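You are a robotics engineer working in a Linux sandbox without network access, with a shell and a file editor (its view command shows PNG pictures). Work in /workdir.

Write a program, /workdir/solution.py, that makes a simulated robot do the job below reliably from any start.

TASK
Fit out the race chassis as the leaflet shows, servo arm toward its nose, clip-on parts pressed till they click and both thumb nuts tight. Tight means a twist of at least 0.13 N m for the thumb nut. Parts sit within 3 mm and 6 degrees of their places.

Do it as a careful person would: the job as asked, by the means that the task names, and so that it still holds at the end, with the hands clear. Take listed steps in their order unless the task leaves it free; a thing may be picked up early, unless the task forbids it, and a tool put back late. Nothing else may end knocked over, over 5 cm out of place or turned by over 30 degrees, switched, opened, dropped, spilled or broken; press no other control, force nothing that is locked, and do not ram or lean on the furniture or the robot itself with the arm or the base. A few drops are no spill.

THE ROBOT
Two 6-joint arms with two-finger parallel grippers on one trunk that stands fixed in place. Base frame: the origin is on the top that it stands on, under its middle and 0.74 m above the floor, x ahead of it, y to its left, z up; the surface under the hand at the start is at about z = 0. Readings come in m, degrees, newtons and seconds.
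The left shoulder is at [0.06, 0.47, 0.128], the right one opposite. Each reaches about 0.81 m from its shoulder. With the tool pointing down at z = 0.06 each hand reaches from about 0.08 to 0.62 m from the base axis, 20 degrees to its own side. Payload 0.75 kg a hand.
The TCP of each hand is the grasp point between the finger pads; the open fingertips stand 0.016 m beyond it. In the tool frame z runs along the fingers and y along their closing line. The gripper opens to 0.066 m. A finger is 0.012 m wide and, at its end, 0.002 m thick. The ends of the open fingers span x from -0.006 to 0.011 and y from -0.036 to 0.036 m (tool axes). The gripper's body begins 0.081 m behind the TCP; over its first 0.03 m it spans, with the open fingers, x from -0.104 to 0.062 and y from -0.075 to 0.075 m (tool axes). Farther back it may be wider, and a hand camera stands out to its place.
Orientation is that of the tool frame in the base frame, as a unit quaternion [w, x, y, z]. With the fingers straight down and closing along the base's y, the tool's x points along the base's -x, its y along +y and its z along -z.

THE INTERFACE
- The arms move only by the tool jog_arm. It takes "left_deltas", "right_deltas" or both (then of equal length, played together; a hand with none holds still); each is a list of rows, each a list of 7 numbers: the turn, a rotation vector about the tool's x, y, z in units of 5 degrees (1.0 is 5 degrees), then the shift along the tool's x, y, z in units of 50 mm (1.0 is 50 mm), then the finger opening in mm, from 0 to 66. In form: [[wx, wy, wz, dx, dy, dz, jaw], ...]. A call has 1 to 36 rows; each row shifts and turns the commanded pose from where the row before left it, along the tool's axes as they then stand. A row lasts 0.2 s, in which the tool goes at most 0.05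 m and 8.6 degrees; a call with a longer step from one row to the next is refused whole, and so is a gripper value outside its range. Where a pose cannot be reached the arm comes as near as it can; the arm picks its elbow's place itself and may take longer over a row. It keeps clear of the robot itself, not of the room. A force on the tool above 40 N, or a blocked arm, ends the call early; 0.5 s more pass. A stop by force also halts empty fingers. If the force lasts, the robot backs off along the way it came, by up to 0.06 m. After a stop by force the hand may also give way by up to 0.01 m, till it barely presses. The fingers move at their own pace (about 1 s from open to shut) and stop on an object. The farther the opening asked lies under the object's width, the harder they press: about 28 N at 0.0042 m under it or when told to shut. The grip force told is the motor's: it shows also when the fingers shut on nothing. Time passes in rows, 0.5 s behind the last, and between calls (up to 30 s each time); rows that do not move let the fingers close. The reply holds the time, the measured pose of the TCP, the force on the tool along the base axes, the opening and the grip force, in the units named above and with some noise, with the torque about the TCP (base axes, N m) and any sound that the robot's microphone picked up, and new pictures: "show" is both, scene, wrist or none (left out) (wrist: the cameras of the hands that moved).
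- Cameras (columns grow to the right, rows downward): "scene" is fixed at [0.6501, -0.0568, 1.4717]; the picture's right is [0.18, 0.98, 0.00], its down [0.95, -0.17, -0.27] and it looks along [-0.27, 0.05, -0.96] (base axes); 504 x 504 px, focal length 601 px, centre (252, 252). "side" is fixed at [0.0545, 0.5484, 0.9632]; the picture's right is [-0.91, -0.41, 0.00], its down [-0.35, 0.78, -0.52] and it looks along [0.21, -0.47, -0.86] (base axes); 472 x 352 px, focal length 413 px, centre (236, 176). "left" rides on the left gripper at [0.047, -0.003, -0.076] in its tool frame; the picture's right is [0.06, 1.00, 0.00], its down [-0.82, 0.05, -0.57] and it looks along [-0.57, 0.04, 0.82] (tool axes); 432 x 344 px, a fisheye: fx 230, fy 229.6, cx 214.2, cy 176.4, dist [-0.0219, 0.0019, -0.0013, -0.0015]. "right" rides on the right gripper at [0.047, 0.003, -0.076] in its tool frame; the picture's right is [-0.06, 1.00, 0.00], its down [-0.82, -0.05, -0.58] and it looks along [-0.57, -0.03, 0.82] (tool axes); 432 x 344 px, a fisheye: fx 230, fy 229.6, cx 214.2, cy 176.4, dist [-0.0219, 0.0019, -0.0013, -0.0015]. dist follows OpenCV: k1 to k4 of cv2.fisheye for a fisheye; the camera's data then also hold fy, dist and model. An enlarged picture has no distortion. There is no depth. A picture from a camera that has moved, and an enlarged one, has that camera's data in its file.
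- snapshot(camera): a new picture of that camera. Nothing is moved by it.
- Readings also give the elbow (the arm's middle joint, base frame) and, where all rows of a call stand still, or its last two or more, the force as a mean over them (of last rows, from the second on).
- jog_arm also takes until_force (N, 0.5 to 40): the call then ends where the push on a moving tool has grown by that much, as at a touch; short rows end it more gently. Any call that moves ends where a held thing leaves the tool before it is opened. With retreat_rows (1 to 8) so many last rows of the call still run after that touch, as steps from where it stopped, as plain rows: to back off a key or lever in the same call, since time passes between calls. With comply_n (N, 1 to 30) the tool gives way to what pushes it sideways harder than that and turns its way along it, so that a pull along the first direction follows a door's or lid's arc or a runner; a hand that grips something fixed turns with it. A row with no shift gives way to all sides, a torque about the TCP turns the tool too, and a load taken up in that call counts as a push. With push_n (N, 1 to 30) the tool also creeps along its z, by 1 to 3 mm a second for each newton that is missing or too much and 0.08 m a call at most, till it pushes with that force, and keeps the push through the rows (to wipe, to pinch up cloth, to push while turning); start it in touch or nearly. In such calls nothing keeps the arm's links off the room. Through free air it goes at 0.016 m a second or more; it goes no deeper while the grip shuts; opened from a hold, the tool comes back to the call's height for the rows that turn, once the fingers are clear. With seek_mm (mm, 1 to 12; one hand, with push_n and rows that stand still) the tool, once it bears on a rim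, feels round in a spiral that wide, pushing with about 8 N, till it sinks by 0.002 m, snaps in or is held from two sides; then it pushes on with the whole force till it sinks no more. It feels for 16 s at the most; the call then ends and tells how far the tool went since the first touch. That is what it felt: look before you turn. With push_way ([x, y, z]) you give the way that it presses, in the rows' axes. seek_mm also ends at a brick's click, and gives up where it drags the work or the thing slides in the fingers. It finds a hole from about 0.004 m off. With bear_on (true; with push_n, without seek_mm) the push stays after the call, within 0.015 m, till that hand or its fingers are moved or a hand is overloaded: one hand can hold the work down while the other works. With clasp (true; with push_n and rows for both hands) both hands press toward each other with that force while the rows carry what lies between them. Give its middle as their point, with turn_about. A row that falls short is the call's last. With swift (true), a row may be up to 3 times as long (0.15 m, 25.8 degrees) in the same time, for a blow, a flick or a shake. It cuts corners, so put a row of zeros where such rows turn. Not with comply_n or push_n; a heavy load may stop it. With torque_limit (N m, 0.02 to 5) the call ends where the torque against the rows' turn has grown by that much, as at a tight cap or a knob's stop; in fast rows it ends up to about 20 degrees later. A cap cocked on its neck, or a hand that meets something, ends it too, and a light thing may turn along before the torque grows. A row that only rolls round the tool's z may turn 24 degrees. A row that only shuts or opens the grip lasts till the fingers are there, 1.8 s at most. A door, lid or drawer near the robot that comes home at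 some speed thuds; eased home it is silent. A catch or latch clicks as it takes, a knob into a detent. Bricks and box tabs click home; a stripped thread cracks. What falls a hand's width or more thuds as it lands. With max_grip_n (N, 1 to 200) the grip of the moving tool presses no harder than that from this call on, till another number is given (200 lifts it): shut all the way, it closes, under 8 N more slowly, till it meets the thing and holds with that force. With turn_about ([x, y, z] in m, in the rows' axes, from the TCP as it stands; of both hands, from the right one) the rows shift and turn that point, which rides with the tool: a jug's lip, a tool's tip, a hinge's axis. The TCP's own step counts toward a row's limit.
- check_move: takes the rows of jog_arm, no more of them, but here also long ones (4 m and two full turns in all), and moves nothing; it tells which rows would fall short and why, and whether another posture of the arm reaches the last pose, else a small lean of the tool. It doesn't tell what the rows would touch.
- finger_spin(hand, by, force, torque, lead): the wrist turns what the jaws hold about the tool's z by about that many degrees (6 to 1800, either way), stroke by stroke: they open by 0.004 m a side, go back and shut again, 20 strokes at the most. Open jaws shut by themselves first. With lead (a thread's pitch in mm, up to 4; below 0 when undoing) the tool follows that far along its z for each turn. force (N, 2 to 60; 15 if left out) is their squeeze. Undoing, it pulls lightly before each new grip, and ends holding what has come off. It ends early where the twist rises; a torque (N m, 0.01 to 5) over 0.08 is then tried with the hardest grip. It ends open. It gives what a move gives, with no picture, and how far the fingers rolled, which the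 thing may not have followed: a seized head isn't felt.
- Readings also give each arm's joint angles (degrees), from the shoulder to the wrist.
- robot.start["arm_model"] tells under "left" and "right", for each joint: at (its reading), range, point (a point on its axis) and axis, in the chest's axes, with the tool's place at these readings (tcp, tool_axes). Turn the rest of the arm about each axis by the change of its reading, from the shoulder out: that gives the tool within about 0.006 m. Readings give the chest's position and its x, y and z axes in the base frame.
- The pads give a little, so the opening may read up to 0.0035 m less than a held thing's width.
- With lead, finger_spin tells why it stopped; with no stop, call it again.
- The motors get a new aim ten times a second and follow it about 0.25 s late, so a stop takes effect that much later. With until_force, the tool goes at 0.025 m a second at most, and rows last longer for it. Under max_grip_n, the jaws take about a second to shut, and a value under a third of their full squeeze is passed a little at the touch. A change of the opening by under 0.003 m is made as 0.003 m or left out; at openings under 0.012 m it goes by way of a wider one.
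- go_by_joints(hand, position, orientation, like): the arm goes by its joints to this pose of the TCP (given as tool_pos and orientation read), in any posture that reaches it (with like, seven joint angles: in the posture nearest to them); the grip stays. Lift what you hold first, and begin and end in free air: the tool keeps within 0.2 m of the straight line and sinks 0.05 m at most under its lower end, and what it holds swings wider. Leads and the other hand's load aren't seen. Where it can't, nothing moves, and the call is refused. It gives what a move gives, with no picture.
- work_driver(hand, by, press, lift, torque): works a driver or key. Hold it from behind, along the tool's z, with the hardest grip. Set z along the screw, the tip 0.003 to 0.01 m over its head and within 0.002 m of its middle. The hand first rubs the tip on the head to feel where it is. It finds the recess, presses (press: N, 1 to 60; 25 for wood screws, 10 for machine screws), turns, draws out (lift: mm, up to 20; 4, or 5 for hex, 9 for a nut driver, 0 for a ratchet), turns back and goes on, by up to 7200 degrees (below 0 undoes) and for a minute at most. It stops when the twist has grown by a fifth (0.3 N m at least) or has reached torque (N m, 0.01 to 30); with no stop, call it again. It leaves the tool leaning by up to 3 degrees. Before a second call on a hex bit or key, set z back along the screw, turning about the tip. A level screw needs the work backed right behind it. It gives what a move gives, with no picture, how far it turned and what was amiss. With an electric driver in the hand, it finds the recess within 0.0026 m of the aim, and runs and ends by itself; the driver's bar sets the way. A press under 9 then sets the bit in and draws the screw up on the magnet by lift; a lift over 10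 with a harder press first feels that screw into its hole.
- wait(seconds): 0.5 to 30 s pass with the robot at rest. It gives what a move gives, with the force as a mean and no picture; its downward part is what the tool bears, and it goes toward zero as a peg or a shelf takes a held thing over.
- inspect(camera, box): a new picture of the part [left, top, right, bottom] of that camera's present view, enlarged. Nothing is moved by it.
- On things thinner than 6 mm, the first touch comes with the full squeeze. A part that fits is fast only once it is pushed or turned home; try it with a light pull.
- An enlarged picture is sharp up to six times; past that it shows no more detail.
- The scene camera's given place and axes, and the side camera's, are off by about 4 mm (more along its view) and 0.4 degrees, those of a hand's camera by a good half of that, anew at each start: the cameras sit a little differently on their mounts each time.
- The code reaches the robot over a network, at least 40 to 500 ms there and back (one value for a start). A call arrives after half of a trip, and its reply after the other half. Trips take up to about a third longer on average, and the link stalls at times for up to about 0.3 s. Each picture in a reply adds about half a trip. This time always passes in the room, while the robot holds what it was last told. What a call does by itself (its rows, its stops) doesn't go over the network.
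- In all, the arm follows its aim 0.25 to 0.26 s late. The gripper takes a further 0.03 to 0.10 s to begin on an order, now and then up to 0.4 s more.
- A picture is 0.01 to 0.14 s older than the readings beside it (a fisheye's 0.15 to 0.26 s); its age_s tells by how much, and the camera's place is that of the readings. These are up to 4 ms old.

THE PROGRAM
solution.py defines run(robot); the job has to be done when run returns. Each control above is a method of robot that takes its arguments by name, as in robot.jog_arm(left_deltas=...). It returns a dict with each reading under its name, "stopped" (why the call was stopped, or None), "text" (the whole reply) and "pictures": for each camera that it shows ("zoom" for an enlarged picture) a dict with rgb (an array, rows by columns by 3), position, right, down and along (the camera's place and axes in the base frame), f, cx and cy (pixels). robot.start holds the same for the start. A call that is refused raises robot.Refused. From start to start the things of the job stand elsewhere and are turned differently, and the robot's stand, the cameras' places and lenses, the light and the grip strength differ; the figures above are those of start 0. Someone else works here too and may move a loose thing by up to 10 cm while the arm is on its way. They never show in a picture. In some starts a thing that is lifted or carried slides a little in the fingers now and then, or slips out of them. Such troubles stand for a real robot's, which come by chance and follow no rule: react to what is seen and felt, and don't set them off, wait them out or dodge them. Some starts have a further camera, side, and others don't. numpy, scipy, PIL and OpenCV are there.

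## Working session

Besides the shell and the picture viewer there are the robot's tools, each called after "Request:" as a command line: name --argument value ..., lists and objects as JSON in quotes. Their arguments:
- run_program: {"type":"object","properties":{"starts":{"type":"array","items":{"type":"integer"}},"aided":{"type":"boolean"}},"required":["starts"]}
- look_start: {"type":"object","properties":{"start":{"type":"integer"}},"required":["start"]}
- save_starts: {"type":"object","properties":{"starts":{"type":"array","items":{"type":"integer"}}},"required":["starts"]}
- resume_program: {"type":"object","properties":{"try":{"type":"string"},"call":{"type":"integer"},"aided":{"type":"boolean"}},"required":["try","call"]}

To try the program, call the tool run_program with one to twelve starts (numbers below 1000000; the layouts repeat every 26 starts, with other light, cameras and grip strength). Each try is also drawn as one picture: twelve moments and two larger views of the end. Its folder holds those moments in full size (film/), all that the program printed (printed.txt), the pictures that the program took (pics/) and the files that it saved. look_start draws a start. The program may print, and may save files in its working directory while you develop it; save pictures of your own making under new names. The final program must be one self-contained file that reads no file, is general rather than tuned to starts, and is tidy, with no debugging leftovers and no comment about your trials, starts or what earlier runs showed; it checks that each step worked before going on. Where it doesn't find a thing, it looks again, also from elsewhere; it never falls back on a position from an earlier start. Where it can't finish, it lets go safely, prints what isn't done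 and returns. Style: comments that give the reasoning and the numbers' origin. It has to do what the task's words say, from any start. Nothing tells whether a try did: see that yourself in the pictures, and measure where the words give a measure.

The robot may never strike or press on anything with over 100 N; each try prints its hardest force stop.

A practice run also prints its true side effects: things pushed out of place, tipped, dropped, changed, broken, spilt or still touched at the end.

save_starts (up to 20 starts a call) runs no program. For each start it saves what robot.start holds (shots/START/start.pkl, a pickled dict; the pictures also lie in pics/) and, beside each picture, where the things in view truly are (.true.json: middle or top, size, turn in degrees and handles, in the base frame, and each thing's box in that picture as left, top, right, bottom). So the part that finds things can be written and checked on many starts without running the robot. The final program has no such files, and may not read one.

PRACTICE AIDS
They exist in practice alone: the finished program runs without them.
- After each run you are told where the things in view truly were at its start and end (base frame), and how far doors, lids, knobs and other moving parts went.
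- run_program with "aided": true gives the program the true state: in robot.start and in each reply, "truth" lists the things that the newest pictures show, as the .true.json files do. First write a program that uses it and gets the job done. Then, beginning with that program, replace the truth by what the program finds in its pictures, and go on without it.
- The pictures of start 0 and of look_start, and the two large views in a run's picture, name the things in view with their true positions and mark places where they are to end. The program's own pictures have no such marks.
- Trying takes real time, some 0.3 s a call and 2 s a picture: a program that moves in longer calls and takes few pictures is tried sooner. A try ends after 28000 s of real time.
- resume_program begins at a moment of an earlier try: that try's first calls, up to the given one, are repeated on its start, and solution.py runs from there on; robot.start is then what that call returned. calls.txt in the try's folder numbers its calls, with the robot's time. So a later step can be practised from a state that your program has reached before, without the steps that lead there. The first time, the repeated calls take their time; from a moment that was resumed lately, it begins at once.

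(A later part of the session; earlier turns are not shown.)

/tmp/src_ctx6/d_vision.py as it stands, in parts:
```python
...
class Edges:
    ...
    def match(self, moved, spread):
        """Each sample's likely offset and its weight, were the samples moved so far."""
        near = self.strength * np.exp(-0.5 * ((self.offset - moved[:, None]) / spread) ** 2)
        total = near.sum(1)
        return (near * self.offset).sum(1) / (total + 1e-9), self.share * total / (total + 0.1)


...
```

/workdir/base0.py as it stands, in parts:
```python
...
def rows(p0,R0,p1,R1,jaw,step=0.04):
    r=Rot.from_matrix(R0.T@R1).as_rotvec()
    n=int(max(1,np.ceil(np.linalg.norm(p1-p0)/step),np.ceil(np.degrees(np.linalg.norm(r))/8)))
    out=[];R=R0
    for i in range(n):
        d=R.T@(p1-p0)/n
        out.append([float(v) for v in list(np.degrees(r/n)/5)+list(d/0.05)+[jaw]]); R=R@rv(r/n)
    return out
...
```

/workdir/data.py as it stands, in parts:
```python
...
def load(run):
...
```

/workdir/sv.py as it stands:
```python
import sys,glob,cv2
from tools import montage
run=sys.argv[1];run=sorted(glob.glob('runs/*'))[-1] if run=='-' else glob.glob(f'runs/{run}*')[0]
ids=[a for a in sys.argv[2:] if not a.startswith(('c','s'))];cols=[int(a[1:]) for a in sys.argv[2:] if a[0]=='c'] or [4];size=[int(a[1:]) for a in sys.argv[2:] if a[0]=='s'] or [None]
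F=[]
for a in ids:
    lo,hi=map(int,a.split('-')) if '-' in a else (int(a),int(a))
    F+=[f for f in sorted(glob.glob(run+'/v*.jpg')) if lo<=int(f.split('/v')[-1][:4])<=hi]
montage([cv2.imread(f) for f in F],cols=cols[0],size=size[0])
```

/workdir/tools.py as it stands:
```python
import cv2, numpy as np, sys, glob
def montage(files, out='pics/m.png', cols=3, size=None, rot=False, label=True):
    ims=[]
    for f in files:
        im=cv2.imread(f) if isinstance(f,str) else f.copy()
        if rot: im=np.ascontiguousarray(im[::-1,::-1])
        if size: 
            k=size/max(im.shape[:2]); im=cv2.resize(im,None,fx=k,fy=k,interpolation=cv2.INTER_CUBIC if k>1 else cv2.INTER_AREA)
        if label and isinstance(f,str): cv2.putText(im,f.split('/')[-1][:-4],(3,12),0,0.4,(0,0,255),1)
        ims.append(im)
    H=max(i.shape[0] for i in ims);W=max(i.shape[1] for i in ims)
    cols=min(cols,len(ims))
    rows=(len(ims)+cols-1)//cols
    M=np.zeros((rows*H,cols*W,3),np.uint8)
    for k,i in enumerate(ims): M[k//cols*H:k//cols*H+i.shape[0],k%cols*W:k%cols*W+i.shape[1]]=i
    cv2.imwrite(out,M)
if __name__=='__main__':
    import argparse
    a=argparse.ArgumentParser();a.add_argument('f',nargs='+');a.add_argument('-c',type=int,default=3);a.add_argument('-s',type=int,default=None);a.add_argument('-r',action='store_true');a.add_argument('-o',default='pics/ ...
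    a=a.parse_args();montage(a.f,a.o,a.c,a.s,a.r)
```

Request:
run_program --starts '[28,31,27,36,37,30]'

```text
start 28: the program ran to its end; ended at 1207 s after 532 calls; force stops 0; side effects: none; picture: runs/028_start28/film.png
truly, at the start (base frame, m): steering servo middle [0.231, 0.255, 0.028], turned -95.0 degrees; radio receiver middle [0.231, 0.213, 0.012], turned -167.0 degrees; speed controller middle [0.383, 0.245, 0.017], turned 162.0 degrees; brushless motor middle [0.212, -0.372, 0.024], turned -89.0 degrees; race battery middle [0.246, -0.269, 0.019], turned -92.0 degrees; battery brace middle [0.353, -0.401, 0.014], turned -163.0 degrees; buggy wing middle [0.387, -0.287, 0.02], turned -89.0 degrees; servo arm middle [0.485, 0.255, 0.006], turned -90.0 degrees; receiver cover middle [0.299, 0.384, 0.015], turned -129.0 degrees; cooling fan middle [0.366, 0.322, 0.012], turned -95.0 degrees; heat sink middle [0.413, -0.413, 0.019], turned -107.0 degrees; thumb nut middle [0.418, 0.315, 0.013], turned 13.0 degrees; thumb nut middle [0.327, 0.247, 0.013], turned 90.0 degrees; wing clamp middle [0.468, 0.334, 0.013], turned -148.0 degrees; race chassis middle [0.325, -0.015, 0.052], turned -90.0 degrees; set-up jig middle [0.325, -0.004, 0.007], turned -90.0 degrees
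truly, at the end (base frame, m): steering servo middle [0.325, 0.098, 0.05], turned -90.0 degrees; radio receiver middle [0.296, 0.054, 0.036], turned -90.0 degrees; speed controller middle [0.354, 0.054, 0.039], turned 90.0 degrees; brushless motor middle [0.212, -0.372, 0.024], turned -89.0 degrees; race battery middle [0.246, -0.269, 0.019], turned -92.0 degrees; battery brace middle [0.353, -0.401, 0.014], turned -163.0 degrees; buggy wing middle [0.387, -0.287, 0.02], turned -89.0 degrees; servo arm middle [0.124, 0.003, 0.006], turned 0.0 degrees; receiver cover middle [0.296, 0.054, 0.039], turned 90.0 degrees; cooling fan middle [0.354, 0.054, 0.053], turned 0.0 degrees; heat sink middle [0.413, -0.413, 0.019], turned -107.0 degrees; thumb nut middle [0.418, 0.315, 0.013], turned 12.0 degrees; thumb nut middle [0.327, 0.247, 0.013], turned 90.0 degrees; wing clamp middle [0.468, 0.334, 0.013], turned -148.0 degrees; sensor plug middle [0.234, 0.485, 0.006], turned 90.0 degrees; sensor plug middle [0.234, 0.527, 0.006], turned 90.0 degrees
0.22 -1.94]
[431] plan servo arm left stage 90 36.01 lean 100.0 pad [0.   0.   6.55] w 13.1 ground -1.94 tilts 2.35 2.35
[439] identify ['servo arm'] servo arm 0.79 [120.97   0.82   4.64] 89.72
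[439]    way 0.79 False 89.7 38.21
[439] plan servo arm left stage 90 36.01 lean 100.0 pad [0.   0.   6.55] w 13.1 ground -1.71 tilts 2.45 2.45
[443] hover 0.85 [-0.38  0.29 -0.04  0.47 -0.17 -0.16]
[445] at grasp [-0.01  0.09  0.03 -0.04 -0.09  0.31]
[446] width 12.3 13.1 30.0
[448] in hand 0.8 [-0.25 -0.24 -0.18 -0.4  -0.25 -0.08]  12.3
[452] in hand 0.81 [-0.18  0.14 -0.06 -0.   -0.01  0.05]  12.3
[454] set down [ 0.12 -0.   -0.16  0.72  1.49 -2.32]
[457] plan servo arm left stage 90 36.01 lean 100.0 pad [0.   0.   6.55] w 13.1 ground -2.32 tilts 2.41 2.41
[465] identify ['servo arm'] servo arm 0.79 [121.93   1.56   4.69] 89.71
[465]    way 0.79 False 89.71 38.11
[465] plan servo arm left stage 90 36.01 lean 100.0 pad [0.   0.   6.55] w 13.1 ground -1.68 tilts 2.34 2.34
[469] hover 0.84 [-0.12  0.15  0.17  0.39  0.25 -0.24]
[475] at grasp [-0.06  0.02  0.02 -0.4   0.1  -0.11]
[476] width 12.3 13.1 30.4
[478] in hand 0.77 [-0.12  0.7   0.09  0.34 -0.22  0.7 ]  12.3
[482] in hand 0.76 [-0.32 -0.01 -0.23 -0.01 -0.02  0.08]  12.3
[484] set down [ 0.1   0.18 -0.25 -0.89  0.49 -1.8 ]
[487] plan servo arm left stage 90 36.01 lean -80.0 pad [0.   0.   6.55] w 13.1 ground -1.8 tilts 2.13 2.13
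[495] identify ['servo arm'] servo arm 0.79 [120.51   0.41   4.72] 89.75
[495]    way 0.79 False 89.75 37.94
[495] plan servo arm left stage 90 36.01 lean -80.0 pad [0.   0.   6.55] w 13.1 ground -1.63 tilts 2.41 2.41
[499] hover 0.85 [-0.38  0.33 -0.09  0.59 -0.03 -0.18]
[501] at grasp [-0.21  0.16  0.12 -0.22 -0.27  1.14]
[502] width 12.3 13.1 29.7
[504] in hand 0.8 [ 0.03 -1.33 -0.07 -1.04 -0.15 -0.97]  12.3
[508] in hand 0.77 [ 0.18  0.25  0.28  0.01  0.01 -0.06]  12.3
[510] set down [ 0.3  -0.03 -0.23 -0.55  1.53 -2.28]
[513] plan servo arm left stage 89 36.01 lean 100.0 pad [0.   0.   6.55] w 13.1 ground -2.28 tilts 2.5 2.5
[521] identify ['servo arm'] servo arm 0.77 [119.99   1.91   4.9 ] 89.72
[521]    way 0.77 False 89.72 60.72
[521] plan servo arm right stage 90 36.01 lean -75.0 pad [0.   0.   6.55] w 13.1 ground -1.44 tilts 2.48 2.48
[530] identify ['servo arm'] servo arm 0.86 [119.26   2.19   6.2 ] 89.84
[530]    way 0.86 False 89.83 60.72
Not done: the servo arm won't go on; not fitted: servo arm, motor, heat sink, battery, brace, nut, nut, wing, clamp
cpu 158 calls 533

start 31: the program ran to its end; ended at 1128 s after 484 calls; force stops 0; side effects: racer horn on the floor; picture: runs/028_start31/film.png
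truly, at the start (base frame, m): steering servo middle [0.283, 0.318, 0.028], turned -123.0 degrees; radio receiver middle [0.263, 0.414, 0.014], turned 95.0 degrees; speed controller middle [0.388, 0.308, 0.017], turned 54.0 degrees; brushless motor middle [0.279, -0.323, 0.024], turned 94.0 degrees; race battery middle [0.243, -0.218, 0.018], turned 108.0 degrees; battery brace middle [0.429, -0.367, 0.013], turned -172.0 degrees; buggy wing middle [0.578, -0.283, 0.019], turned 146.0 degrees; servo arm middle [0.278, 0.251, 0.006], turned -14.0 degrees; receiver cover middle [0.332, 0.375, 0.017], turned -92.0 degrees; cooling fan middle [0.402, 0.374, 0.012], turned -92.0 degrees; heat sink middle [0.409, -0.253, 0.022], turned -14.0 degrees; thumb nut middle [0.523, 0.291, 0.009], turned 90.0 degrees; thumb nut middle [0.471, 0.34, 0.013], turned -92.0 degrees; wing clamp middle [0.479, 0.391, 0.013], turned -92.0 degrees; race chassis middle [0.375, 0.035, 0.052], turned -90.0 degrees; radio parts board middle [0.377, 0.342, 0.003], turned -92.0 degrees
truly, at the end (base frame, m): steering servo middle [0.375, 0.148, 0.05], turned -90.0 degrees; radio receiver middle [0.346, 0.105, 0.036], turned -90.0 degrees; speed controller middle [0.404, 0.104, 0.039], turned -90.0 degrees; brushless motor middle [0.279, -0.323, 0.024], turned 94.0 degrees; race battery middle [0.243, -0.218, 0.018], turned 108.0 degrees; battery brace middle [0.429, -0.367, 0.013], turned -172.0 degrees; buggy wing middle [0.578, -0.283, 0.019], turned 146.0 degrees; servo arm middle [0.318, -0.214, -0.733], turned 91.0 degrees; receiver cover middle [0.346, 0.104, 0.039], turned -90.0 degrees; cooling fan middle [0.404, 0.104, 0.053], turned 180.0 degrees; heat sink middle [0.409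, -0.253, 0.022], turned -14.0 degrees; thumb nut middle [0.523, 0.291, 0.009], turned 90.0 degrees; thumb nut middle [0.471, 0.34, 0.013], turned -92.0 degrees; wing clamp middle [0.479, 0.391, 0.013], turned -92.0 degrees; sensor plug middle [0.284, 0.535, 0.006], turned 90.0 degrees; sensor plug middle [0.284, 0.577, 0.006], turned 90.0 degrees
 pressed 14 [-0.14 -0.09 -0.24 -0.79  0.16 -0.06] [ 6.7 -7.3 21.7] snap
[324] chassis 0.79 617 [-0.    0.08  0.02 -0.54  0.05  0.14]
[325] sits 0.77 0.78 0.4 0.77
[325] plan cover left seat 0.0 lean 0.0 pad [ 0.  0. 11.] w 37.7 ground 0.47 tilts 0.71 0.1
[329] hover 0.79 [ 0.07 -0.59 -0.43  0.4   0.13 -0.21]
[332] at grasp [ 0.08 -0.13  0.15  0.22  0.13  1.06]
[333] width 37.3 37.7 27.6
[335] in hand 0.68 [ 0.39 -1.59  0.03 -0.36 -0.28 -0.41]  37.3
[339] in hand 0.71 [-0.72  1.35 -0.13 -0.03  0.1  -0.1 ]  37.3
[340] chassis 0.68 548 [-0.13 -0.04  0.18 -0.2  -0.01 -0.34]
[343] over seat [-0.07 -0.    0.22  0.14  0.19 21.05]
[344] in hand 0.7 [-0.06  0.01  0.02 -0.    0.03 -0.02]  37.3
[345] chassis 0.67 578 [ 0.02 -0.02 -0.05  0.04 -0.24  0.14]
[348] over seat [-0.    0.03  0.02  0.2   0.26 18.52]
[349] pressed 2 [ 0.15 -0.11  0.04  0.36  0.53  1.04] [ 2.6 -1.2 10.3] 
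[350] pressed 6 [ 0.13 -0.13  0.04  0.27  0.52  1.03] [-1.1  2.4 11. ] 
[351] pressed 10 [0.02 0.04 0.03 0.29 0.48 0.93] [ 1.  -0.3 16.7] 
[352] pressed 14 [ 0.13 -0.03 -0.06  0.21  0.63 -0.26] [ 2.9 -1.9 20. ] snap
[356] chassis 0.7 626 [-0.02  0.01 -0.03 -0.11  0.28 -0.46]
[357] sits 0.8 0.46 0.48 1.06
[357] plan servo arm left stage 90 23.35 lean -95.0 pad [1.8 7.6 9. ] w 31.5 ground -1.13 tilts 5.43 5.43
[361] hover 0.79 [ 0.45 -0.36  0.32 -0.25  0.06  0.08]
[365] at grasp [ 0.2  -0.01 -0.04 -0.1  -0.47  0.36]
[366] grounded 4.81 [ 0.04 -0.32  0.    0.77 -0.8  -3.42]
[367] width 30.2 31.5 27.5
[369] in hand 0.75 [ 0.89 -0.02 -0.58 -0.05 -0.25 -0.65]  30.2
[373] in hand 0.71 [-0.09 -0.05  0.05 -0.07 -0.03  0.17]  30.2
[375] set down [-0.21  0.03 -0.29  0.19  0.12 -0.19]
[378] plan servo arm left seat 12.21 lean 40.0 pad [1.8 7.6 9. ] w 31.5 ground -0.19 tilts 49.74 39.87
[387] identify ['servo arm'] servo arm 0.72 [148.75  -0.48   5.96] 90.29
[387]    way 0.72 False 90.28 -92.52
[387] plan servo arm left seat 12.29 lean 40.0 pad [1.8 7.6 9. ] w 31.5 ground -0.4 tilts 50.28 39.87
[391] hover 0.78 [ 0.34 -0.03  0.09 -0.63  0.42  0.35]
[397] at grasp [-0.14  0.11  0.19  0.34 -1.25  1.21]
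[398] grounded 2.58 [-0.35  0.02  0.06  0.54 -1.25  1.11]
[399] width 30.0 31.5 28.3
[401] in hand 0.75 [ 0.15 -0.35 -0.38 -0.33 -0.04 -0.29]  30.0
servo arm: stopped in row 8 (left hand): the held thing left the tool; the commanded pose is now the measured one; trying again
Not done: the servo arm can't be found; not fitted: servo arm, motor, heat sink, battery, brace, nut, nut, wing, clamp
cpu 114 calls 485

start 27: the program crashed; ended at 688 s after 287 calls; force stops 0; side effects: racer fan is still touched; picture: runs/028_start27/film.png
truly, at the start (base frame, m): steering servo middle [0.234, 0.149, 0.028], turned -90.0 degrees; radio receiver middle [0.423, 0.197, 0.014], turned 147.0 degrees; speed controller middle [0.388, 0.136, 0.017], turned 63.0 degrees; brushless motor middle [0.247, -0.488, 0.024], turned -98.0 degrees; race battery middle [0.232, -0.395, 0.019], turned -28.0 degrees; battery brace middle [0.455, -0.508, 0.014], turned -98.0 degrees; buggy wing middle [0.433, -0.43, 0.02], turned -98.0 degrees; servo arm middle [0.306, 0.17, 0.013], turned 108.0 degrees; receiver cover middle [0.248, 0.282, 0.015], turned 85.0 degrees; cooling fan middle [0.305, 0.261, 0.012], turned 77.0 degrees; heat sink middle [0.307, -0.399, 0.022], turned -112.0 degrees; thumb nut middle [0.485, 0.132, 0.009], turned -94.0 degrees; thumb nut middle [0.349, 0.271, 0.013], turned 179.0 degrees; wing clamp middle [0.436, 0.28, 0.011], turned 131.0 degrees; race chassis middle [0.325, -0.115, 0.052], turned -90.0 degrees; radio parts board middle [0.339, 0.192, 0.003], turned -90.0 degrees
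truly, at the end (base frame, m): steering servo middle [0.325, -0.002, 0.05], turned -90.0 degrees; radio receiver middle [0.296, -0.046, 0.036], turned -90.0 degrees; speed controller middle [0.354, -0.046, 0.039], turned -90.0 degrees; brushless motor middle [0.247, -0.488, 0.024], turned -98.0 degrees; race battery middle [0.232, -0.395, 0.019], turned -28.0 degrees; battery brace middle [0.455, -0.508, 0.014], turned -98.0 degrees; buggy wing middle [0.433, -0.43, 0.02], turned -98.0 degrees; servo arm middle [0.306, 0.17, 0.013], turned 108.0 degrees; receiver cover middle [0.272, 0.329, 0.011], turned 87.0 degrees; cooling fan middle [0.355, -0.046, 0.062], turned -90.0 degrees; heat sink middle [0.307, -0.399, 0.022], turned -112.0 degrees; thumb nut middle [0.485, 0.132, 0.009], turned -94.0 degrees; thumb nut middle [0.349, 0.271, 0.013], turned 179.0 degrees; wing clamp middle [0.436, 0.28, 0.011], turned 131.0 degrees; race chassis middle [0.325, -0.115, 0.052], turned -90.0 degrees; set-up jig middle [0.325, -0.104, 0.007], turned -90.0 degrees
(route, move.target)
  File "solution.py", line 1862, in carry
    load.arm.travel(load.arm.raised(shift(z=height) @ target.T @ inv(load.T), 0))
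    ~~~~~~~~~~~~~~~^^^^^^^^^^^^^^^^^^^^^^^^^^^^^^^^^^^^^^^^^^^^^^^^^^^^^^^^^^^^^^
  File "solution.py", line 1063, in travel
    self.glide(T, pace=15, hold=2)
    ~~~~~~~~~~^^^^^^^^^^^^^^^^^^^^
  File "solution.py", line 1012, in glide
    self.follow(self.line(T, pace=pace), jaw, hold, free)
    ~~~~~~~~~~~^^^^^^^^^^^^^^^^^^^^^^^^^^^^^^^^^^^^^^^^^^
  File "solution.py", line 997, in follow
    self.learn_lead(path[-1] - path[max(0, len(path) - 5)])
    ~~~~~~~~~~~~~~~^^^^^^^^^^^^^^^^^^^^^^^^^^^^^^^^^^^^^^^^
  File "solution.py", line 983, in learn_lead
    raise Stopped('the arm fell behind')
<run_path>.Stopped: the arm fell behind

During handling of the above exception, another exception occurred:

Traceback (most recent call last):
  File "solution.py", line 2154, in run
    try: J.do()
         ~~~~^^
  File "solution.py", line 2106, in do
    self.fit_part(left[0])
    ~~~~~~~~~~~~~^^^^^^^^^
  File "solution.py", line 2089, in fit_part
    self.recover(part)
    ~~~~~~~~~~~~^^^^^^
  File "solution.py", line 2045, in recover
    self.set_down(self.carry(route, route.uprights[0]).T)
                                    ^^^^^^^^^^^^^^
  File "solution.py", line 1393, in uprights
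    return self.stages(pose(), self.seats, 8)
           ~~~~~~~~~~~^^^^^^^^^^^^^^^^^^^^^^^
  File "solution.py", line 1388, in stages
    station.onward = EXTRA_LEG + best_move(self.arms, station, further, limit).cost
                                 ~~~~~~~~~^^^^^^^^^^^^^^^^^^^^^^^^^^^^^^^^^^^^
  File "solution.py", line 1358, in best_move
    rough = np.array([[target.lean_costs(arm, target.tools) + target.onward for target in targets]
                      ~~~~~~~~~~~~~~~~~~~~~~~~~~~~~~~~~~~~~~~~~~~~~~~~~~~~~~~~~~~~~~~~~~~~~~~~~~~~
ValueError: operands could not be broadcast together with shapes (0,) (732,)

start 36: the program ran to its end; ended at 2379 s after 1318 calls; force stops 0; side effects: none; picture: runs/028_start36/film.png
truly, at the start (base frame, m): steering servo middle [0.226, 0.339, 0.028], turned -100.0 degrees; radio receiver middle [0.215, 0.389, 0.014], turned 119.0 degrees; speed controller middle [0.354, 0.299, 0.017], turned 31.0 degrees; brushless motor middle [0.205, -0.322, 0.024], turned -92.0 degrees; race battery middle [0.218, -0.232, 0.019], turned 83.0 degrees; battery brace middle [0.369, -0.361, 0.014], turned 166.0 degrees; buggy wing middle [0.384, -0.244, 0.02], turned -92.0 degrees; servo arm middle [0.296, 0.331, 0.013], turned -100.0 degrees; receiver cover middle [0.296, 0.433, 0.017], turned 163.0 degrees; cooling fan middle [0.366, 0.394, 0.012], turned -100.0 degrees; heat sink middle [0.459, -0.388, 0.014], turned 177.0 degrees; thumb nut middle [0.45, 0.286, 0.013], turned -155.0 degrees; thumb nut middle [0.483, 0.385, 0.01], turned -90.0 degrees; wing clamp middle [0.421, 0.407, 0.013], turned 125.0 degrees; race chassis middle [0.325, 0.035, 0.052], turned -90.0 degrees; set-up jig middle [0.325,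 0.046, 0.007], turned -90.0 degrees
truly, at the end (base frame, m): steering servo middle [0.327, 0.149, 0.05], turned -90.0 degrees; radio receiver middle [0.297, 0.105, 0.036], turned -90.0 degrees; speed controller middle [0.356, 0.105, 0.039], turned 90.0 degrees; brushless motor middle [0.32, -0.025, 0.046], turned -90.0 degrees; race battery middle [0.326, 0.037, 0.041], turned -90.0 degrees; battery brace middle [0.326, 0.036, 0.06], turned -90.0 degrees; buggy wing middle [0.384, -0.244, 0.02], turned -92.0 degrees; servo arm middle [0.337, 0.157, 0.074], turned -90.0 degrees; receiver cover middle [0.298, 0.105, 0.039], turned 90.0 degrees; cooling fan middle [0.356, 0.105, 0.053], turned 90.0 degrees; heat sink middle [0.327, -0.025, 0.055], turned 91.0 degrees; thumb nut middle [0.44, 0.014, 0.012], turned 40.0 degrees; thumb nut middle [0.267, 0.037, 0.063], turned -79.0 degrees; wing clamp middle [0.421, 0.407, 0.013], turned 125.0 degrees; sensor plug middle [0.234, 0.535, 0.006], turned 90.0 degrees; sensor plug middle [0.234, 0.577, 0.006], turned 90.0 degrees
 5 (left hand): the held thing left the tool; the commanded pose is now the measured one; trying again
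[987] chassis 0.78 249 [ 0.    0.   -0.05  0.47  0.12  0.18]
[995] nut 0.64 [ 0.07 -0.06 -7.25  0.18 -0.8   0.74]
nut: stopped in row 2 (left hand): the held thing left the tool; the commanded pose is now the measured one; trying again
[1020] chassis 0.78 247 [-0.01 -0.01  0.03  0.54 -0.28  0.04]
[1028] nut 0.64 [ 0.07 -0.08 -6.84  0.49 -0.8   0.96]
nut: stopped in row 5 (left hand): the held thing left the tool; the commanded pose is now the measured one; trying again
[1055] chassis 0.77 249 [-0.01  0.01  0.05  0.55 -0.28  0.26]
[1063] nut 0.64 [ 0.07 -0.08 -7.36  0.18 -0.68  0.79]
nut: stopped in row 5 (left hand): the held thing left the tool; the commanded pose is now the measured one; trying again
[1092] chassis 0.78 239 [-0.   -0.   -0.11  0.06  0.52 -0.14]
[1100] nut 0.62 [ 0.09 -0.02 -7.62  0.28 -0.52  0.64]
nut: stopped in row 2 (left hand): the held thing left the tool; the commanded pose is now the measured one; trying again
[1144] chassis 0.79 244 [ 0.    0.    0.01  0.48  0.01 -0.13]
[1152] nut 0.64 [ 0.12  0.02 11.68  0.54 -0.69  0.91]
[1160] stroke -0.0 [0.   0.21] 17.7 
[1163] plan nut left seat 0.0 lean 0.0 pad [0. 0. 7.] w 18.6 ground 0.2 tilts 0.57 0.36
[1168] hover 0.61 [ 0.31  0.59 -0.14  0.28  0.91 -0.09]
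[1173] at grasp [-0.01 -0.02 -0.   -0.21 -0.43  0.42]
[1174] width 17.7 18.6 32.9
[1176] in hand 0.51 [ 0.14  0.   -0.28 -0.22 -0.5   0.05]  17.7
[1181] in hand 0.61 [ 0.06 -0.56 -0.05  0.05 -0.01  0.06]  17.7
[1182] chassis 0.79 240 [-0.03 -0.07 -0.06 -0.2  -1.37  0.02]
[1186] over seat [-0.09  0.04 -0.12  0.02  0.11 17.15]
[1187] in hand 0.6 [ 0.07 -0.09 -0.04 -0.01 -0.01  0.01]  17.7
[1188] chassis 0.83 204 [ 0.07 -0.04 -0.   -0.03  0.43  0.34]
[1191] over seat [ 0.01  0.11 -0.19 -0.28  0.24 12.57]
[1192] pressed 2 [-0.13 -0.01 -0.19 -0.51  0.06  5.18] [ 2.5 -5.1  8.5] 
[1193] in hand 0.56 [-0.43 -0.55 -0.62  0.06  0.02 -0.06]  17.7
[1194] chassis 0.84 194 [ 0.07  0.03  0.06 -0.29  0.48 -0.17]
[1194] seated 0.51 5.41 0.59
[1201] chassis 0.61 367 [ 0.15 -0.04  0.15  0.3   0.29  0.17]
[1209] nut 0.62 [ 0.03 -0.02  1.68  0.29 -0.63  5.68]
[1228] stroke 0.02 [ 0.   -0.01  0.01 -0.03  0.02  0.01 -0.   -0.02 -0.02 -0.03  0.03  0.02 -0.02 -0.01 -0.03] 17.7 
[1233] nut 0.17 [ -0.03  -0.01 -10.67   1.19   4.91   5.11]
nut: it isn't on its stud; trying again
Not done: the nut can't be found; not fitted: nut, wing, clamp
cpu 104 calls 1319

start 37: the program ran to its end; ended at 4170 s after 1973 calls; force stops 1, the hardest at 40 N; side effects: wiring chart was pushed out of place; picture: runs/028_start37/film.png
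truly, at the start (base frame, m): steering servo middle [0.265, 0.273, 0.028], turned -32.0 degrees; radio receiver middle [0.43, 0.413, 0.014], turned -20.0 degrees; speed controller middle [0.407, 0.314, 0.017], turned -6.0 degrees; brushless motor middle [0.283, -0.328, 0.024], turned -89.0 degrees; race battery middle [0.299, -0.245, 0.019], turned -89.0 degrees; battery brace middle [0.48, -0.371, 0.013], turned 63.0 degrees; buggy wing middle [0.461, -0.245, 0.02], turned 90.0 degrees; servo arm middle [0.254, 0.376, 0.013], turned 37.0 degrees; receiver cover middle [0.333, 0.431, 0.016], turned 23.0 degrees; cooling fan middle [0.47, 0.3, 0.012], turned -23.0 degrees; heat sink middle [0.375, -0.327, 0.022], turned -89.0 degrees; thumb nut middle [0.573, 0.311, 0.007], turned 125.0 degrees; thumb nut middle [0.437, 0.372, 0.013], turned 0.0 degrees; wing clamp middle [0.538, 0.397, 0.008], turned 138.0 degrees; race chassis middle [0.375, 0.035, 0.052], turned -90.0 degrees; set-up jig middle [0.375, 0.046, 0.007], turned -90.0 degrees
truly, at the end (base frame, m): steering servo middle [0.393, 0.123, 0.05], turned -92.0 degrees; radio receiver middle [0.363, 0.08, 0.036], turned -92.0 degrees; speed controller middle [0.421, 0.078, 0.039], turned -92.0 degrees; brushless motor middle [0.381, -0.051, 0.046], turned -92.0 degrees; race battery middle [0.39, 0.011, 0.041], turned -92.0 degrees; battery brace middle [0.39, 0.011, 0.06], turned -91.0 degrees; buggy wing middle [0.461, -0.245, 0.02], turned 90.0 degrees; servo arm middle [0.404, 0.131, 0.074], turned -92.0 degrees; receiver cover middle [0.363, 0.079, 0.039], turned -92.0 degrees; cooling fan middle [0.421, 0.078, 0.053], turned -2.0 degrees; heat sink middle [0.388, -0.051, 0.055], turned 88.0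 degrees; thumb nut middle [0.45, 0.009, 0.063], turned 24.0 degrees; thumb nut middle [0.33, 0.012, 0.063], turned 129.0 degrees; wing clamp middle [0.538, 0.397, 0.008], turned 138.0 degrees; sensor plug middle [0.284, 0.535, 0.006], turned 90.0 degrees; sensor plug middle [0.284, 0.577, 0.006], turned 90.0 degrees
04 -0.11  0.04 -0.01 -0.07]  17.8
[1471] chassis 0.78 193 [-0.05 -0.03 -0.   -0.    0.14  0.44]
[1473] over seat [-0.05 -0.08 -0.13 -0.2  -0.21 13.4 ]
[1474] pressed 2 [ 0.33 -0.13 -0.15  0.22  0.18  5.2 ] [ 2.5 -2.7  8.4] 
[1475] in hand 0.66 [-0.17  0.85  0.46  0.07  0.01  0.07]  17.8
[1476] chassis 0.79 184 [-0.04 -0.07  0.04  0.01  0.25 -0.25]
[1476] seated 0.27 5.41 0.51
[1483] chassis 0.57 396 [ 0.26  0.04 -0.    0.37 -0.75  0.17]
[1491] nut 0.59 [0.01 0.01 5.34 0.05 0.19 4.11]
[1512] stroke 0.03 [ 0.    0.01 -0.02  0.04  0.04  0.03 -0.01  0.02  0.    0.04  0.02  0.01  0.   -0.01 -0.01] 17.8 
[1517] nut 0.6 [ 0.03 -0.01  2.57  0.41 -0.61  4.95]
[1535] stroke 0.04 [ 0.    0.01  0.    0.02 -0.02  0.05  0.    0.02  0.02 -0.02 -0.01 -0.01  0.01  0.01  0.  ] 17.5 
[1540] nut 0.62 [ 0.06 -0.01 -0.85 -0.03 -0.09  4.05]
[1557] stroke 0.04 [ 0.   -0.01  0.02  0.02 -0.   -0.    0.02  0.01 -0.01 -0.02 -0.01 -0.01  0.05  0.02  0.01] 17.5 
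[1562] nut 0.59 [-0.02 -0.01  7.79  0.19 -0.26  3.48]
[1581] stroke 0.04 [ 0.   -0.01  0.   -0.01  0.04  0.02 -0.    0.01 -0.02  0.01 -0.01  0.   -0.01 -0.   -0.02] 17.8 
[1586] nut 0.58 [-0.    0.07  2.63  0.3  -0.33  2.6 ]
[1605] stroke 0.04 [ 0.    0.03  0.03  0.01 -0.01 -0.   -0.02  0.06  0.04 -0.02  0.   -0.02 -0.02 -0.01  0.03] 17.5 
[1610] nut 0.58 [ 0.01  0.    6.03  0.24 -0.29  2.1 ]
[1629] stroke 0.04 [ 0.    0.    0.   -0.    0.03  0.    0.01  0.02 -0.01  0.01  0.02 -0.02 -0.01 -0.   -0.02] 17.8 
[1634] nut 0.6 [0.06 0.03 0.65 0.15 0.11 0.79]
[1670] stroke 0.04 [ 0.    0.    0.01  0.04  0.03  0.03 -0.02  0.01 -0.    0.02  0.04  0.03  0.07  0.04  0.01  0.  ] 15.7 
[1675] nut 0.07 [-0.03 -0.01  3.87  1.19  0.15 -1.13]
nut: it isn't on its stud; trying again
[1728] spot green [702.21 583.74  15.  ] 201 True 0.4
nut: the arm fell behind; trying again
[1781] spot green [668.38 663.35  15.  ] 610 True 0.71
nut: stopped in row 9 (left hand): the force on the tool passed its limit at 40 N (the readings are from after the stop); the commanded pose is now the measured one; trying again
nut: the arm fell behind; trying again
[1878] spot green [662.86 626.49  15.  ] 293 True 0.02
nut: the arm fell behind; trying again
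[1933] spot green [699.76 588.65  15.  ] 323 True 0.07
[1938] identify ['nut'] nut 0.01 [703.16 595.01   9.2 ] 90.45
[1938] spot green [664.4  625.13  15.  ] 375 True 0.22
[1942] identify ['nut'] nut 0.01 [672.07 619.36  11.74] 91.52
Not done: the nut can't be found; not fitted: nut, wing, clamp
cpu 269 calls 1974

start 30: the program ran to its end; ended at 1078 s after 445 calls; force stops 0; side effects: none; picture: runs/028_start30/film.png
truly, at the start (base frame, m): steering servo middle [0.235, 0.271, 0.028], turned -175.0 degrees; radio receiver middle [0.205, 0.348, 0.014], turned 35.0 degrees; speed controller middle [0.351, 0.284, 0.017], turned 153.0 degrees; brushless motor middle [0.234, -0.371, 0.024], turned -90.0 degrees; race battery middle [0.213, -0.273, 0.019], turned -180.0 degrees; battery brace middle [0.443, -0.362, 0.014], turned -90.0 degrees; buggy wing middle [0.411, -0.288, 0.02], turned -90.0 degrees; servo arm middle [0.413, 0.254, 0.013], turned -78.0 degrees; receiver cover middle [0.274, 0.36, 0.017], turned -137.0 degrees; cooling fan middle [0.365, 0.372, 0.012], turned -44.0 degrees; heat sink middle [0.478, -0.418, 0.019], turned -128.0 degrees; thumb nut middle [0.469, 0.266, 0.013], turned -167.0 degrees; thumb nut middle [0.425, 0.316, 0.013], turned -85.0 degrees; wing clamp middle [0.427, 0.368, 0.013], turned -85.0 degrees; race chassis middle [0.325, -0.015, 0.052], turned -90.0 degrees; set-up jig middle [0.325, -0.004, 0.007], turned -90.0 degrees
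truly, at the end (base frame, m): steering servo middle [0.325, 0.098, 0.05], turned -90.0 degrees; radio receiver middle [0.296, 0.054, 0.036], turned -90.0 degrees; speed controller middle [0.354, 0.054, 0.039], turned 90.0 degrees; brushless motor middle [0.234, -0.371, 0.024], turned -90.0 degrees; race battery middle [0.213, -0.273, 0.019], turned -180.0 degrees; battery brace middle [0.443, -0.362, 0.014], turned -90.0 degrees; buggy wing middle [0.411, -0.288, 0.02], turned -90.0 degrees; servo arm middle [0.325, 0.05, 0.034], turned 99.0 degrees; receiver cover middle [0.296, 0.054, 0.039], turned 90.0 degrees; cooling fan middle [0.354, 0.054, 0.053], turned -90.0 degrees; heat sink middle [0.478, -0.418, 0.019], turned -128.0 degrees; thumb nut middle [0.469, 0.266, 0.013], turned -167.0 degrees; thumb nut middle [0.425, 0.316, 0.013], turned -85.0 degrees; wing clamp middle [0.427, 0.368, 0.013], turned -85.0 degrees; sensor plug middle [0.235, 0.485, 0.006], turned 90.0 degrees; sensor plug middle [0.235, 0.527, 0.006], turned 90.0 degrees
1 -0.12 -0.27 -0.38  0.04  0.64] [ 0.  -1.5  9.5] 
[289] pressed 6 [-0.11 -0.16 -0.18 -0.36  0.1   0.35] [ 4.1 -8.1 17.5] 
[290] pressed 10 [-0.1  -0.16 -0.18 -0.36  0.2   0.34] [ 2.2 -2.4 15.9] 
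[291] pressed 14 [-0.13 -0.15 -0.18 -0.58  0.12 -0.56] [ 4.5 -7.  21.4] snap
[295] chassis 0.67 635 [-0.11 -0.04  0.05 -0.05  0.18 -0.47]
[296] sits 0.81 0.57 0.19 1.58
[296] plan servo arm left seat 0.17 lean 0.0 pad [0.  0.  6.5] w 16.0 ground -1.36 tilts 0.62 0.16
[300] hover 0.76 [ 0.07  0.11  0.06 -0.77  0.36 -0.04]
[307] at grasp [ 0.18 -0.03  0.02 -0.18 -0.16  0.15]
[308] width 14.9 16.0 24.8
[310] in hand 0.63 [ 0.12 -0.65  1.04  0.53 -0.53 -0.22]  14.9
[314] in hand 0.67 [-0.36  0.3  -0.23  0.04 -0.    0.  ]  14.9
[315] chassis 0.63 461 [ 0.   -0.02  0.04  0.34 -0.43  0.58]
[319] over seat [-0.07 -0.12  0.11  0.2  -0.28 10.6 ]
[320] in hand 0.66 [-0.03  0.16  0.02  0.01  0.   -0.  ]  14.9
[321] chassis 0.62 458 [ 0.05 -0.02 -0.05  0.03 -0.42 -0.23]
[325] over seat [-0.05 -0.09  0.15  0.06 -0.3   6.91]
[326] pressed 2 [ 0.04  0.01 -0.26 -0.47  0.55  0.51] [0.  0.2 5.8] 
[327] pressed 6 [ 0.01 -0.01 -0.26 -0.37  0.44  0.31] [-0.2  0.3 11.7] 
[328] pressed 10 [-0.02 -0.03 -0.25 -0.17  0.43  0.  ] [ 1.8 -1.1 15.6] 
[329] pressed 14 [ 0.11 -0.1  -0.35 -0.14  1.16 -0.38] [ 4.6 -5.9 19.3] 
[330] pressed 18 [ 0.11  0.13 -0.39 -0.51  1.49 -2.21] [ 4.8 -5.5 19.5] 
[331] pressed 21 [ 0.4   0.11 -0.39 -0.69  2.57 -4.92] [ 6.4 -7.2 20.6] 
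[332] in hand 0.63 [ 0.18  0.01  0.74 -0.36  0.21 -5.68] SLID 15.1
[333] chassis 0.57 445 [-0.11 -0.01  0.09 -0.06 -1.88 -1.39]
[333] seated 3.98 2.23 1.35
[335] in hand 0.65 [ 0.03 -0.02  0.15 -0.01 -0.1   0.05]  15.1
[336] chassis 0.57 483 [ 0.11  0.01 -0.01 -0.15  0.1  -1.03]
[342] over seat [-0.02 -0.07  0.42  0.05  0.89  9.99]
[343] in hand 0.65 [ 0.13  1.22  0.55 -0.16  0.07 -0.12]  15.1
[344] chassis 0.58 425 [-0.17 -0.02  0.15 -0.1  -1.14 -0.06]
[345] over seat [-0.1   0.01 -0.09  0.12  0.98  7.35]
[349] chassis 0.64 549 [-0.03  0.02 -0.15 -0.06  3.21  1.28]
[350] sits 0.16 0.89 0.06 0.29
[354] chassis 0.68 921 [ 0.34  0.09 -0.1   0.42  0.2   1.41]
[355] sits 0.16 1.55 -0.49 0.8
[359] chassis 0.65 522 [-0.12 -0.2   0.14  0.57 -1.01  1.66]
[360] sits 0.09 1.28 -0.16 0.35
[368] identify ['servo arm'] servo arm 0.23 [323.66  88.31  72.6 ] 92.68
servo arm: it isn't seen on its seat; trying again
Not done: the servo arm can't be found; not fitted: servo arm, motor, heat sink, battery, brace, nut, nut, wing, clamp
cpu 62 calls 446
```

```bash
cd /workdir; cat > lg.sh <<'E'
#!/bin/bash
# lg.sh RUN_start from to : log lines between two calls
awk -v a=$2 -v b=$3 '{if (match($0,/^\[[0-9]+\]/)) n=substr($0,2,RLENGTH-2)+0; if (n>=a && n<=b) print}' runs/$1/printed.txt | cut -c1-${4:-170}
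E
chmod +x lg.sh; ./lg.sh 028_start27 245 290 | grep -v "^ \|^Trace"; tail -22 runs/028_start27/calls.txt | cut -c1-200; echo; ./lg.sh 028_start30 150 292 | grep "SLID\|plan\|width\|trying\|sits\|seated"
```

```text
[246] in hand 0.55 [-0.23 -0.13  0.   -0.1   0.05  0.16]  19.3
[247] chassis 0.66 303 [-0.01 -0.05  0.14  0.09  0.08 -0.38]
[255] over seat [-0.    0.05  0.16 -0.02 -0.11 17.58]
[256] in hand 0.57 [ 0.06  0.02 -0.05 -0.04  0.01  0.08]  19.3
[257] chassis 0.64 270 [ 0.    0.07 -0.05 -0.2   0.29 -0.36]
[258] over seat [-0.02  0.01 -0.32  0.15 -0.18 12.85]
[259] pressed 2 [-0.07  0.13 -0.35 -0.2  -0.08 -1.48] [  7.8 -13.3  13.2] 
[260] pressed 7 [-0.09  0.07 -0.36 -0.05 -0.1  -1.46] [-1.8  2.1  8.7] 
[261] in hand 0.52 [ 0.29 -0.05 -0.07  0.   -0.08 -0.05]  19.3
[262] chassis 0.65 229 [ 0.01  0.06 -0.07  0.35 -0.33  0.22]
[262] seated 0.53 -1.63 0.3
[266] chassis 0.7 322 [ 0.02 -0.08  0.13 -0.3   0.11 -0.13]
[267] sits 0.61 0.48 -0.72 1.65
[267] plan fan left seat 0.85 lean -5.0 pad [0.  0.  9.5] w 30.0 ground -1.65 tilts 4.72 5.28
[272] hover 0.88 [ 0.01  0.05  0.06  0.02  0.47 -0.04]
[280] at grasp [-0.01  0.29  0.01 -0.53 -0.12  0.1 ]
[281] width 28.8 30.0 33.3
[283] in hand 0.8 [-0.07 -0.09 -0.02  0.38 -0.13 -0.06]  28.8
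fan: the arm fell behind; trying again
<run_path>.Stopped: the arm fell behind

During handling of the above exception, another exception occurred:

ValueError: operands could not be broadcast together with shapes (0,) (732,) 
266 640.2 s inspect
267 640.6 s inspect
268 642.9 s jog_arm
269 650.8 s jog_arm
270 655.5 s jog_arm
271 658.3 s jog_arm
272 658.5 s inspect
273 660.7 s jog_arm
274 662.0 s jog_arm
275 663.4 s jog_arm
276 664.7 s jog_arm
277 666.2 s jog_arm
278 667.5 s jog_arm
279 668.8 s jog_arm
280 670.2 s jog_arm
281 672.1 s jog_arm
282 674.2 s jog_arm
283 674.4 s inspect
284 676.9 s jog_arm
285 684.9 s jog_arm
286 685.8 s jog_arm
287 688.3 s jog_arm

[163] seated 0.41 0.08 0.22
[168] sits 0.78 0.27 -0.82 0.58
[168] plan receiver left seat 0.68 lean 0.0 pad [ 0.   0.  11.5] w 24.0 ground -1.23 tilts 0.43 0.08
[177] width 22.9 24.0 24.7
[200] seated 0.06 -0.27 1.06
[205] sits 0.86 0.3 -0.0 1.45
[205] plan servo left seat 0.4 lean 0.0 pad [ 0.  0. 27.] w 20.0 ground -2.06 tilts 0.17 0.07
[214] width 19.4 20.0 25.1
[229] seated 0.23 -1.25 0.31
[234] sits 0.62 0.52 -1.51 1.4
[234] plan fan left seat 0.43 lean 0.0 pad [0.  0.  9.5] w 30.0 ground -1.17 tilts 0.17 0.12
[243] width 29.0 30.0 25.0
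[265] sits 0.81 0.15 0.53 0.67
[265] plan cover left seat 0.0 lean 0.0 pad [ 0.  0. 11.] w 37.7 ground -0.52 tilts 1.32 0.11
[274] width 37.1 37.7 25.2
```

```bash
cd /workdir; export OMP_NUM_THREADS=1; python sv.py 028_start30 320 332 333 335 343 344 349 350 355 360 c5 s340
```

```text
(no output)
```

View /workdir/pics/m.png

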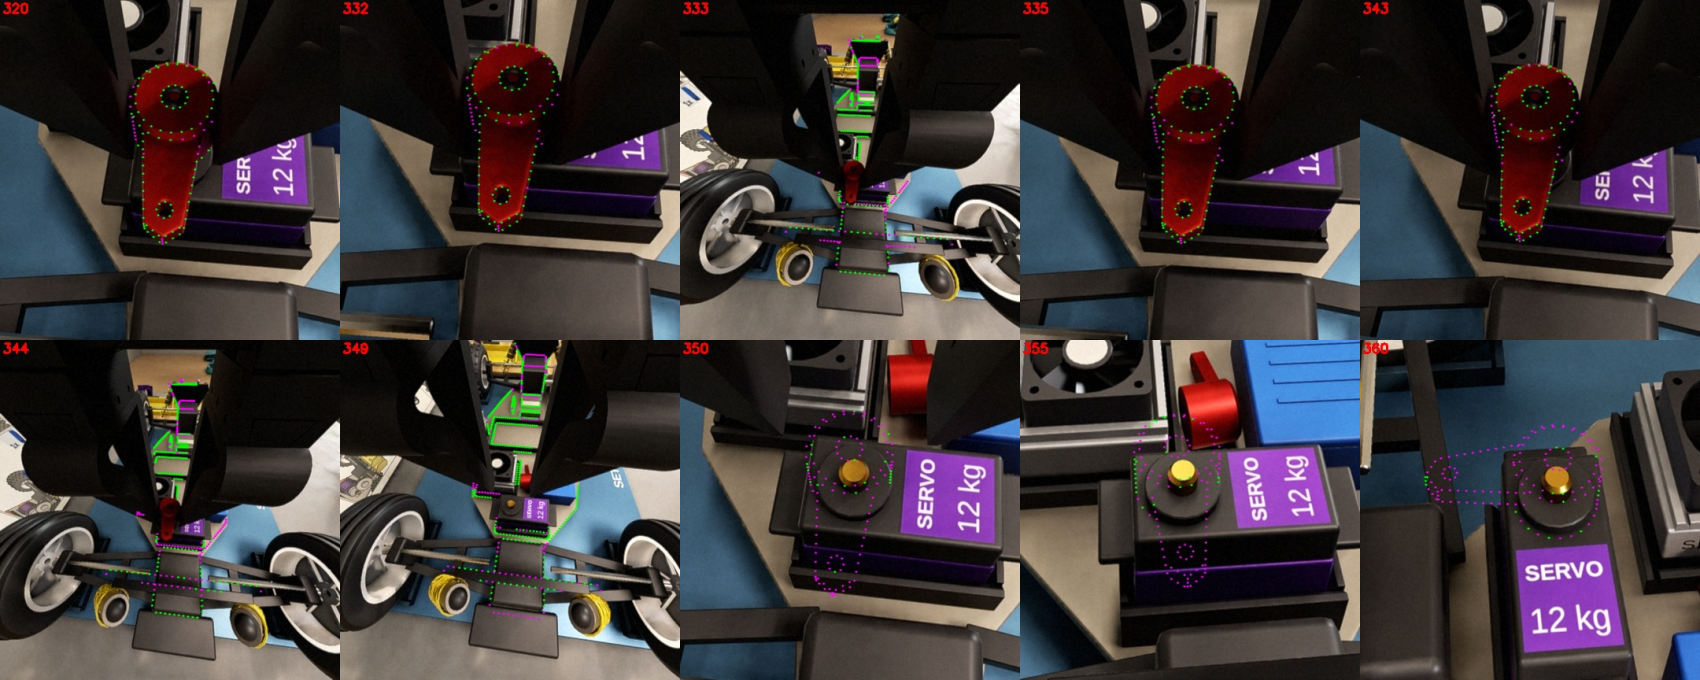

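```bash
cd /workdir; export OMP_NUM_THREADS=1; cat > rl.py <<'E'
"""rl.py RUN from to [t]: raw log of calls"""
import pickle,sys,glob,numpy as np
np.set_printoptions(precision=2,suppress=True,linewidth=200)
L=pickle.load(open(glob.glob(f'runs/{sys.argv[1]}*')[0]+'/log.pkl','rb'))
for i in range(int(sys.argv[2]),min(len(L),int(sys.argv[3])+1)):
    n,_,k,r=L[i]
    if isinstance(r,str): print(i,n,'REFUSED',r);continue
    if n=='inspect': continue
    h=k.get('hand') or ('left' if 'left_deltas' in k else 'right');rows=k.get(h+'_deltas',[])
    print(i,n[:3],h[0],len(rows),'jaw',round(rows[-1][6],1) if rows else '','t',round(r['clock'],1),'p',np.array(r[h+'_tool_pos'])*1e3,'q',np.delete(r[h+'_joint angles'],2),'F',np.array(r[h+'_contact_force']),'tz',r[h+'_ft_torque'][2],'w',round(r[h+'_gripper_width']*1e3,1),r[h+'_grip_force'],r.get('heard') or '',(r['stopped'] or '')[:60])
    if len(sys.argv)>4: print(r['text'])
E
python rl.py 028_start27 281 287; python rl.py 028_start30 329 347
```

```text
281 jog l 3 jaw 0.0 t 672.1 p [302.5 262.1  27.6] q [ 41.6   7.6 121.8  -1.9  53.8 123.2] F [ 3.2 -1.3  0.4] tz 0.05 w 28.8 33.3  
282 jog l 7 jaw 0.0 t 674.2 p [301.4 261.1  56.9] q [ 41.8   4.  119.8  -1.6  59.2 123.1] F [-0.7  1.4 -7.1] tz 0.06 w 28.8 32.8  
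284 jog l 7 jaw 0.0 t 676.9 p [299.1 259.7 170.6] q [ 42.   -4.7 106.6  -1.2  81.  121.5] F [ 0.5  0.3 -6.4] tz 0.02 w 28.8 33.3  
285 jog l 36 jaw 0.0 t 684.9 p [356.  -40.9 170.9] q [ 58.   47.1  28.1   5.8  93.2 -30.4] F [-12.7  20.3  -8.4] tz 0.08 w 28.8 33.2  
286 jog l 1 jaw 0.0 t 685.8 p [356.  -41.  170.9] q [ 58.   47.1  28.1   5.8  93.2 -30.4] F [-11.5  18.9  -8. ] tz 0.08 w 28.8 33.2  
287 jog l 9 jaw 0.0 t 688.3 p [354.7 -42.1  80.7] q [ 58.1  55.4  28.9   5.8  92.5 -29.7] F [-12.3  20.6  -3.9] tz 0.06 w 28.8 33.1  
329 jog l 6 jaw 0.0 t 811.5 p [335.8 101.3  85.4] q [ 52.8  24.8  82.7   1.   74.2 -37.5] F [ 4.6 -5.9 19.3] tz 0.0 w 15.1 24.5  
330 jog l 7 jaw 0.0 t 813.9 p [335.5 101.6  83.6] q [ 52.7  24.9  82.9   1.2  74.  -37.7] F [ 4.8 -5.5 19.5] tz -0.03 w 15.1 24.9  
331 jog l 8 jaw 0.0 t 816.5 p [335.3 102.6  80.9] q [ 52.7  25.1  83.2   1.   73.7 -37.6] F [ 6.4 -7.2 20.6] tz 0.01 w 15.1 25.1  
334 jog l 4 jaw 0.0 t 820.2 p [335.4 102.7  89.9] q [ 52.7  24.7  82.    1.   75.5 -37.9] F [-0.1  0.3 -6.5] tz 0.0 w 15.1 25.0 snap 
337 jog l 4 jaw 0.0 t 824.1 p [335.4 102.3  86.6] q [ 52.7  24.8  82.4   1.   74.8 -36.5] F [-0.7  2.   2.4] tz 0.0 w 15.1 25.5  
338 jog l 3 jaw 0.0 t 825.7 p [335.9 101.6  86.5] q [ 52.7  24.9  82.4   1.   74.5 -36.6] F [-4.8  7.4 -3.5] tz -0.03 w 15.1 24.8  
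339 jog l 3 jaw 0.0 t 827.2 p [334.3  98.9  87. ] q [ 53.1  24.8  82.4   0.9  74.3 -36. ] F [-2.   1.8 -3.3] tz -0.03 w 15.1 25.5 pop 
340 jog l 3 jaw 0.0 t 828.9 p [335.8  98.8  87.8] q [ 53.   24.8  82.2   0.9  74.3 -35.7] F [-3.5  2.8  0.7] tz 0.02 w 15.1 25.2  
341 jog l 3 jaw 0.0 t 830.5 p [336.1  99.1  87.8] q [ 53.   24.8  82.3   0.9  74.2 -36.2] F [ 5.1 -7.1  0.3] tz 0.01 w 15.1 25.0  
342 jog l 3 jaw 0.0 t 832.0 p [335.8  99.7  87.7] q [ 52.9  24.8  82.3   0.9  74.4 -35.6] F [-4.4  4.5  0.1] tz 0.04 w 15.1 25.1  
345 jog l 4 jaw 0.0 t 835.8 p [335.8  99.   85. ] q [ 52.6  24.2  83.7   1.8  72.3 -35.9] F [ 6.2 -8.3 -2.1] tz 0.03 w 15.1 24.6  
346 jog l 2 jaw 0.0 t 837.3 p [335.9  99.   85.1] q [ 52.6  24.2  83.7   1.8  72.2 -35.9] F [-1.3  1.5 -2.7] tz -0.01 w 15.1 25.2  
347 jog l 3 jaw 22.0 t 839.5 p [335.5  99.6  85.2] q [ 52.6  24.2  83.7   1.8  72.4 -35.9] F [ 0.4 -0.8  1.3] tz 0.0 w 22.1 0.1  
```

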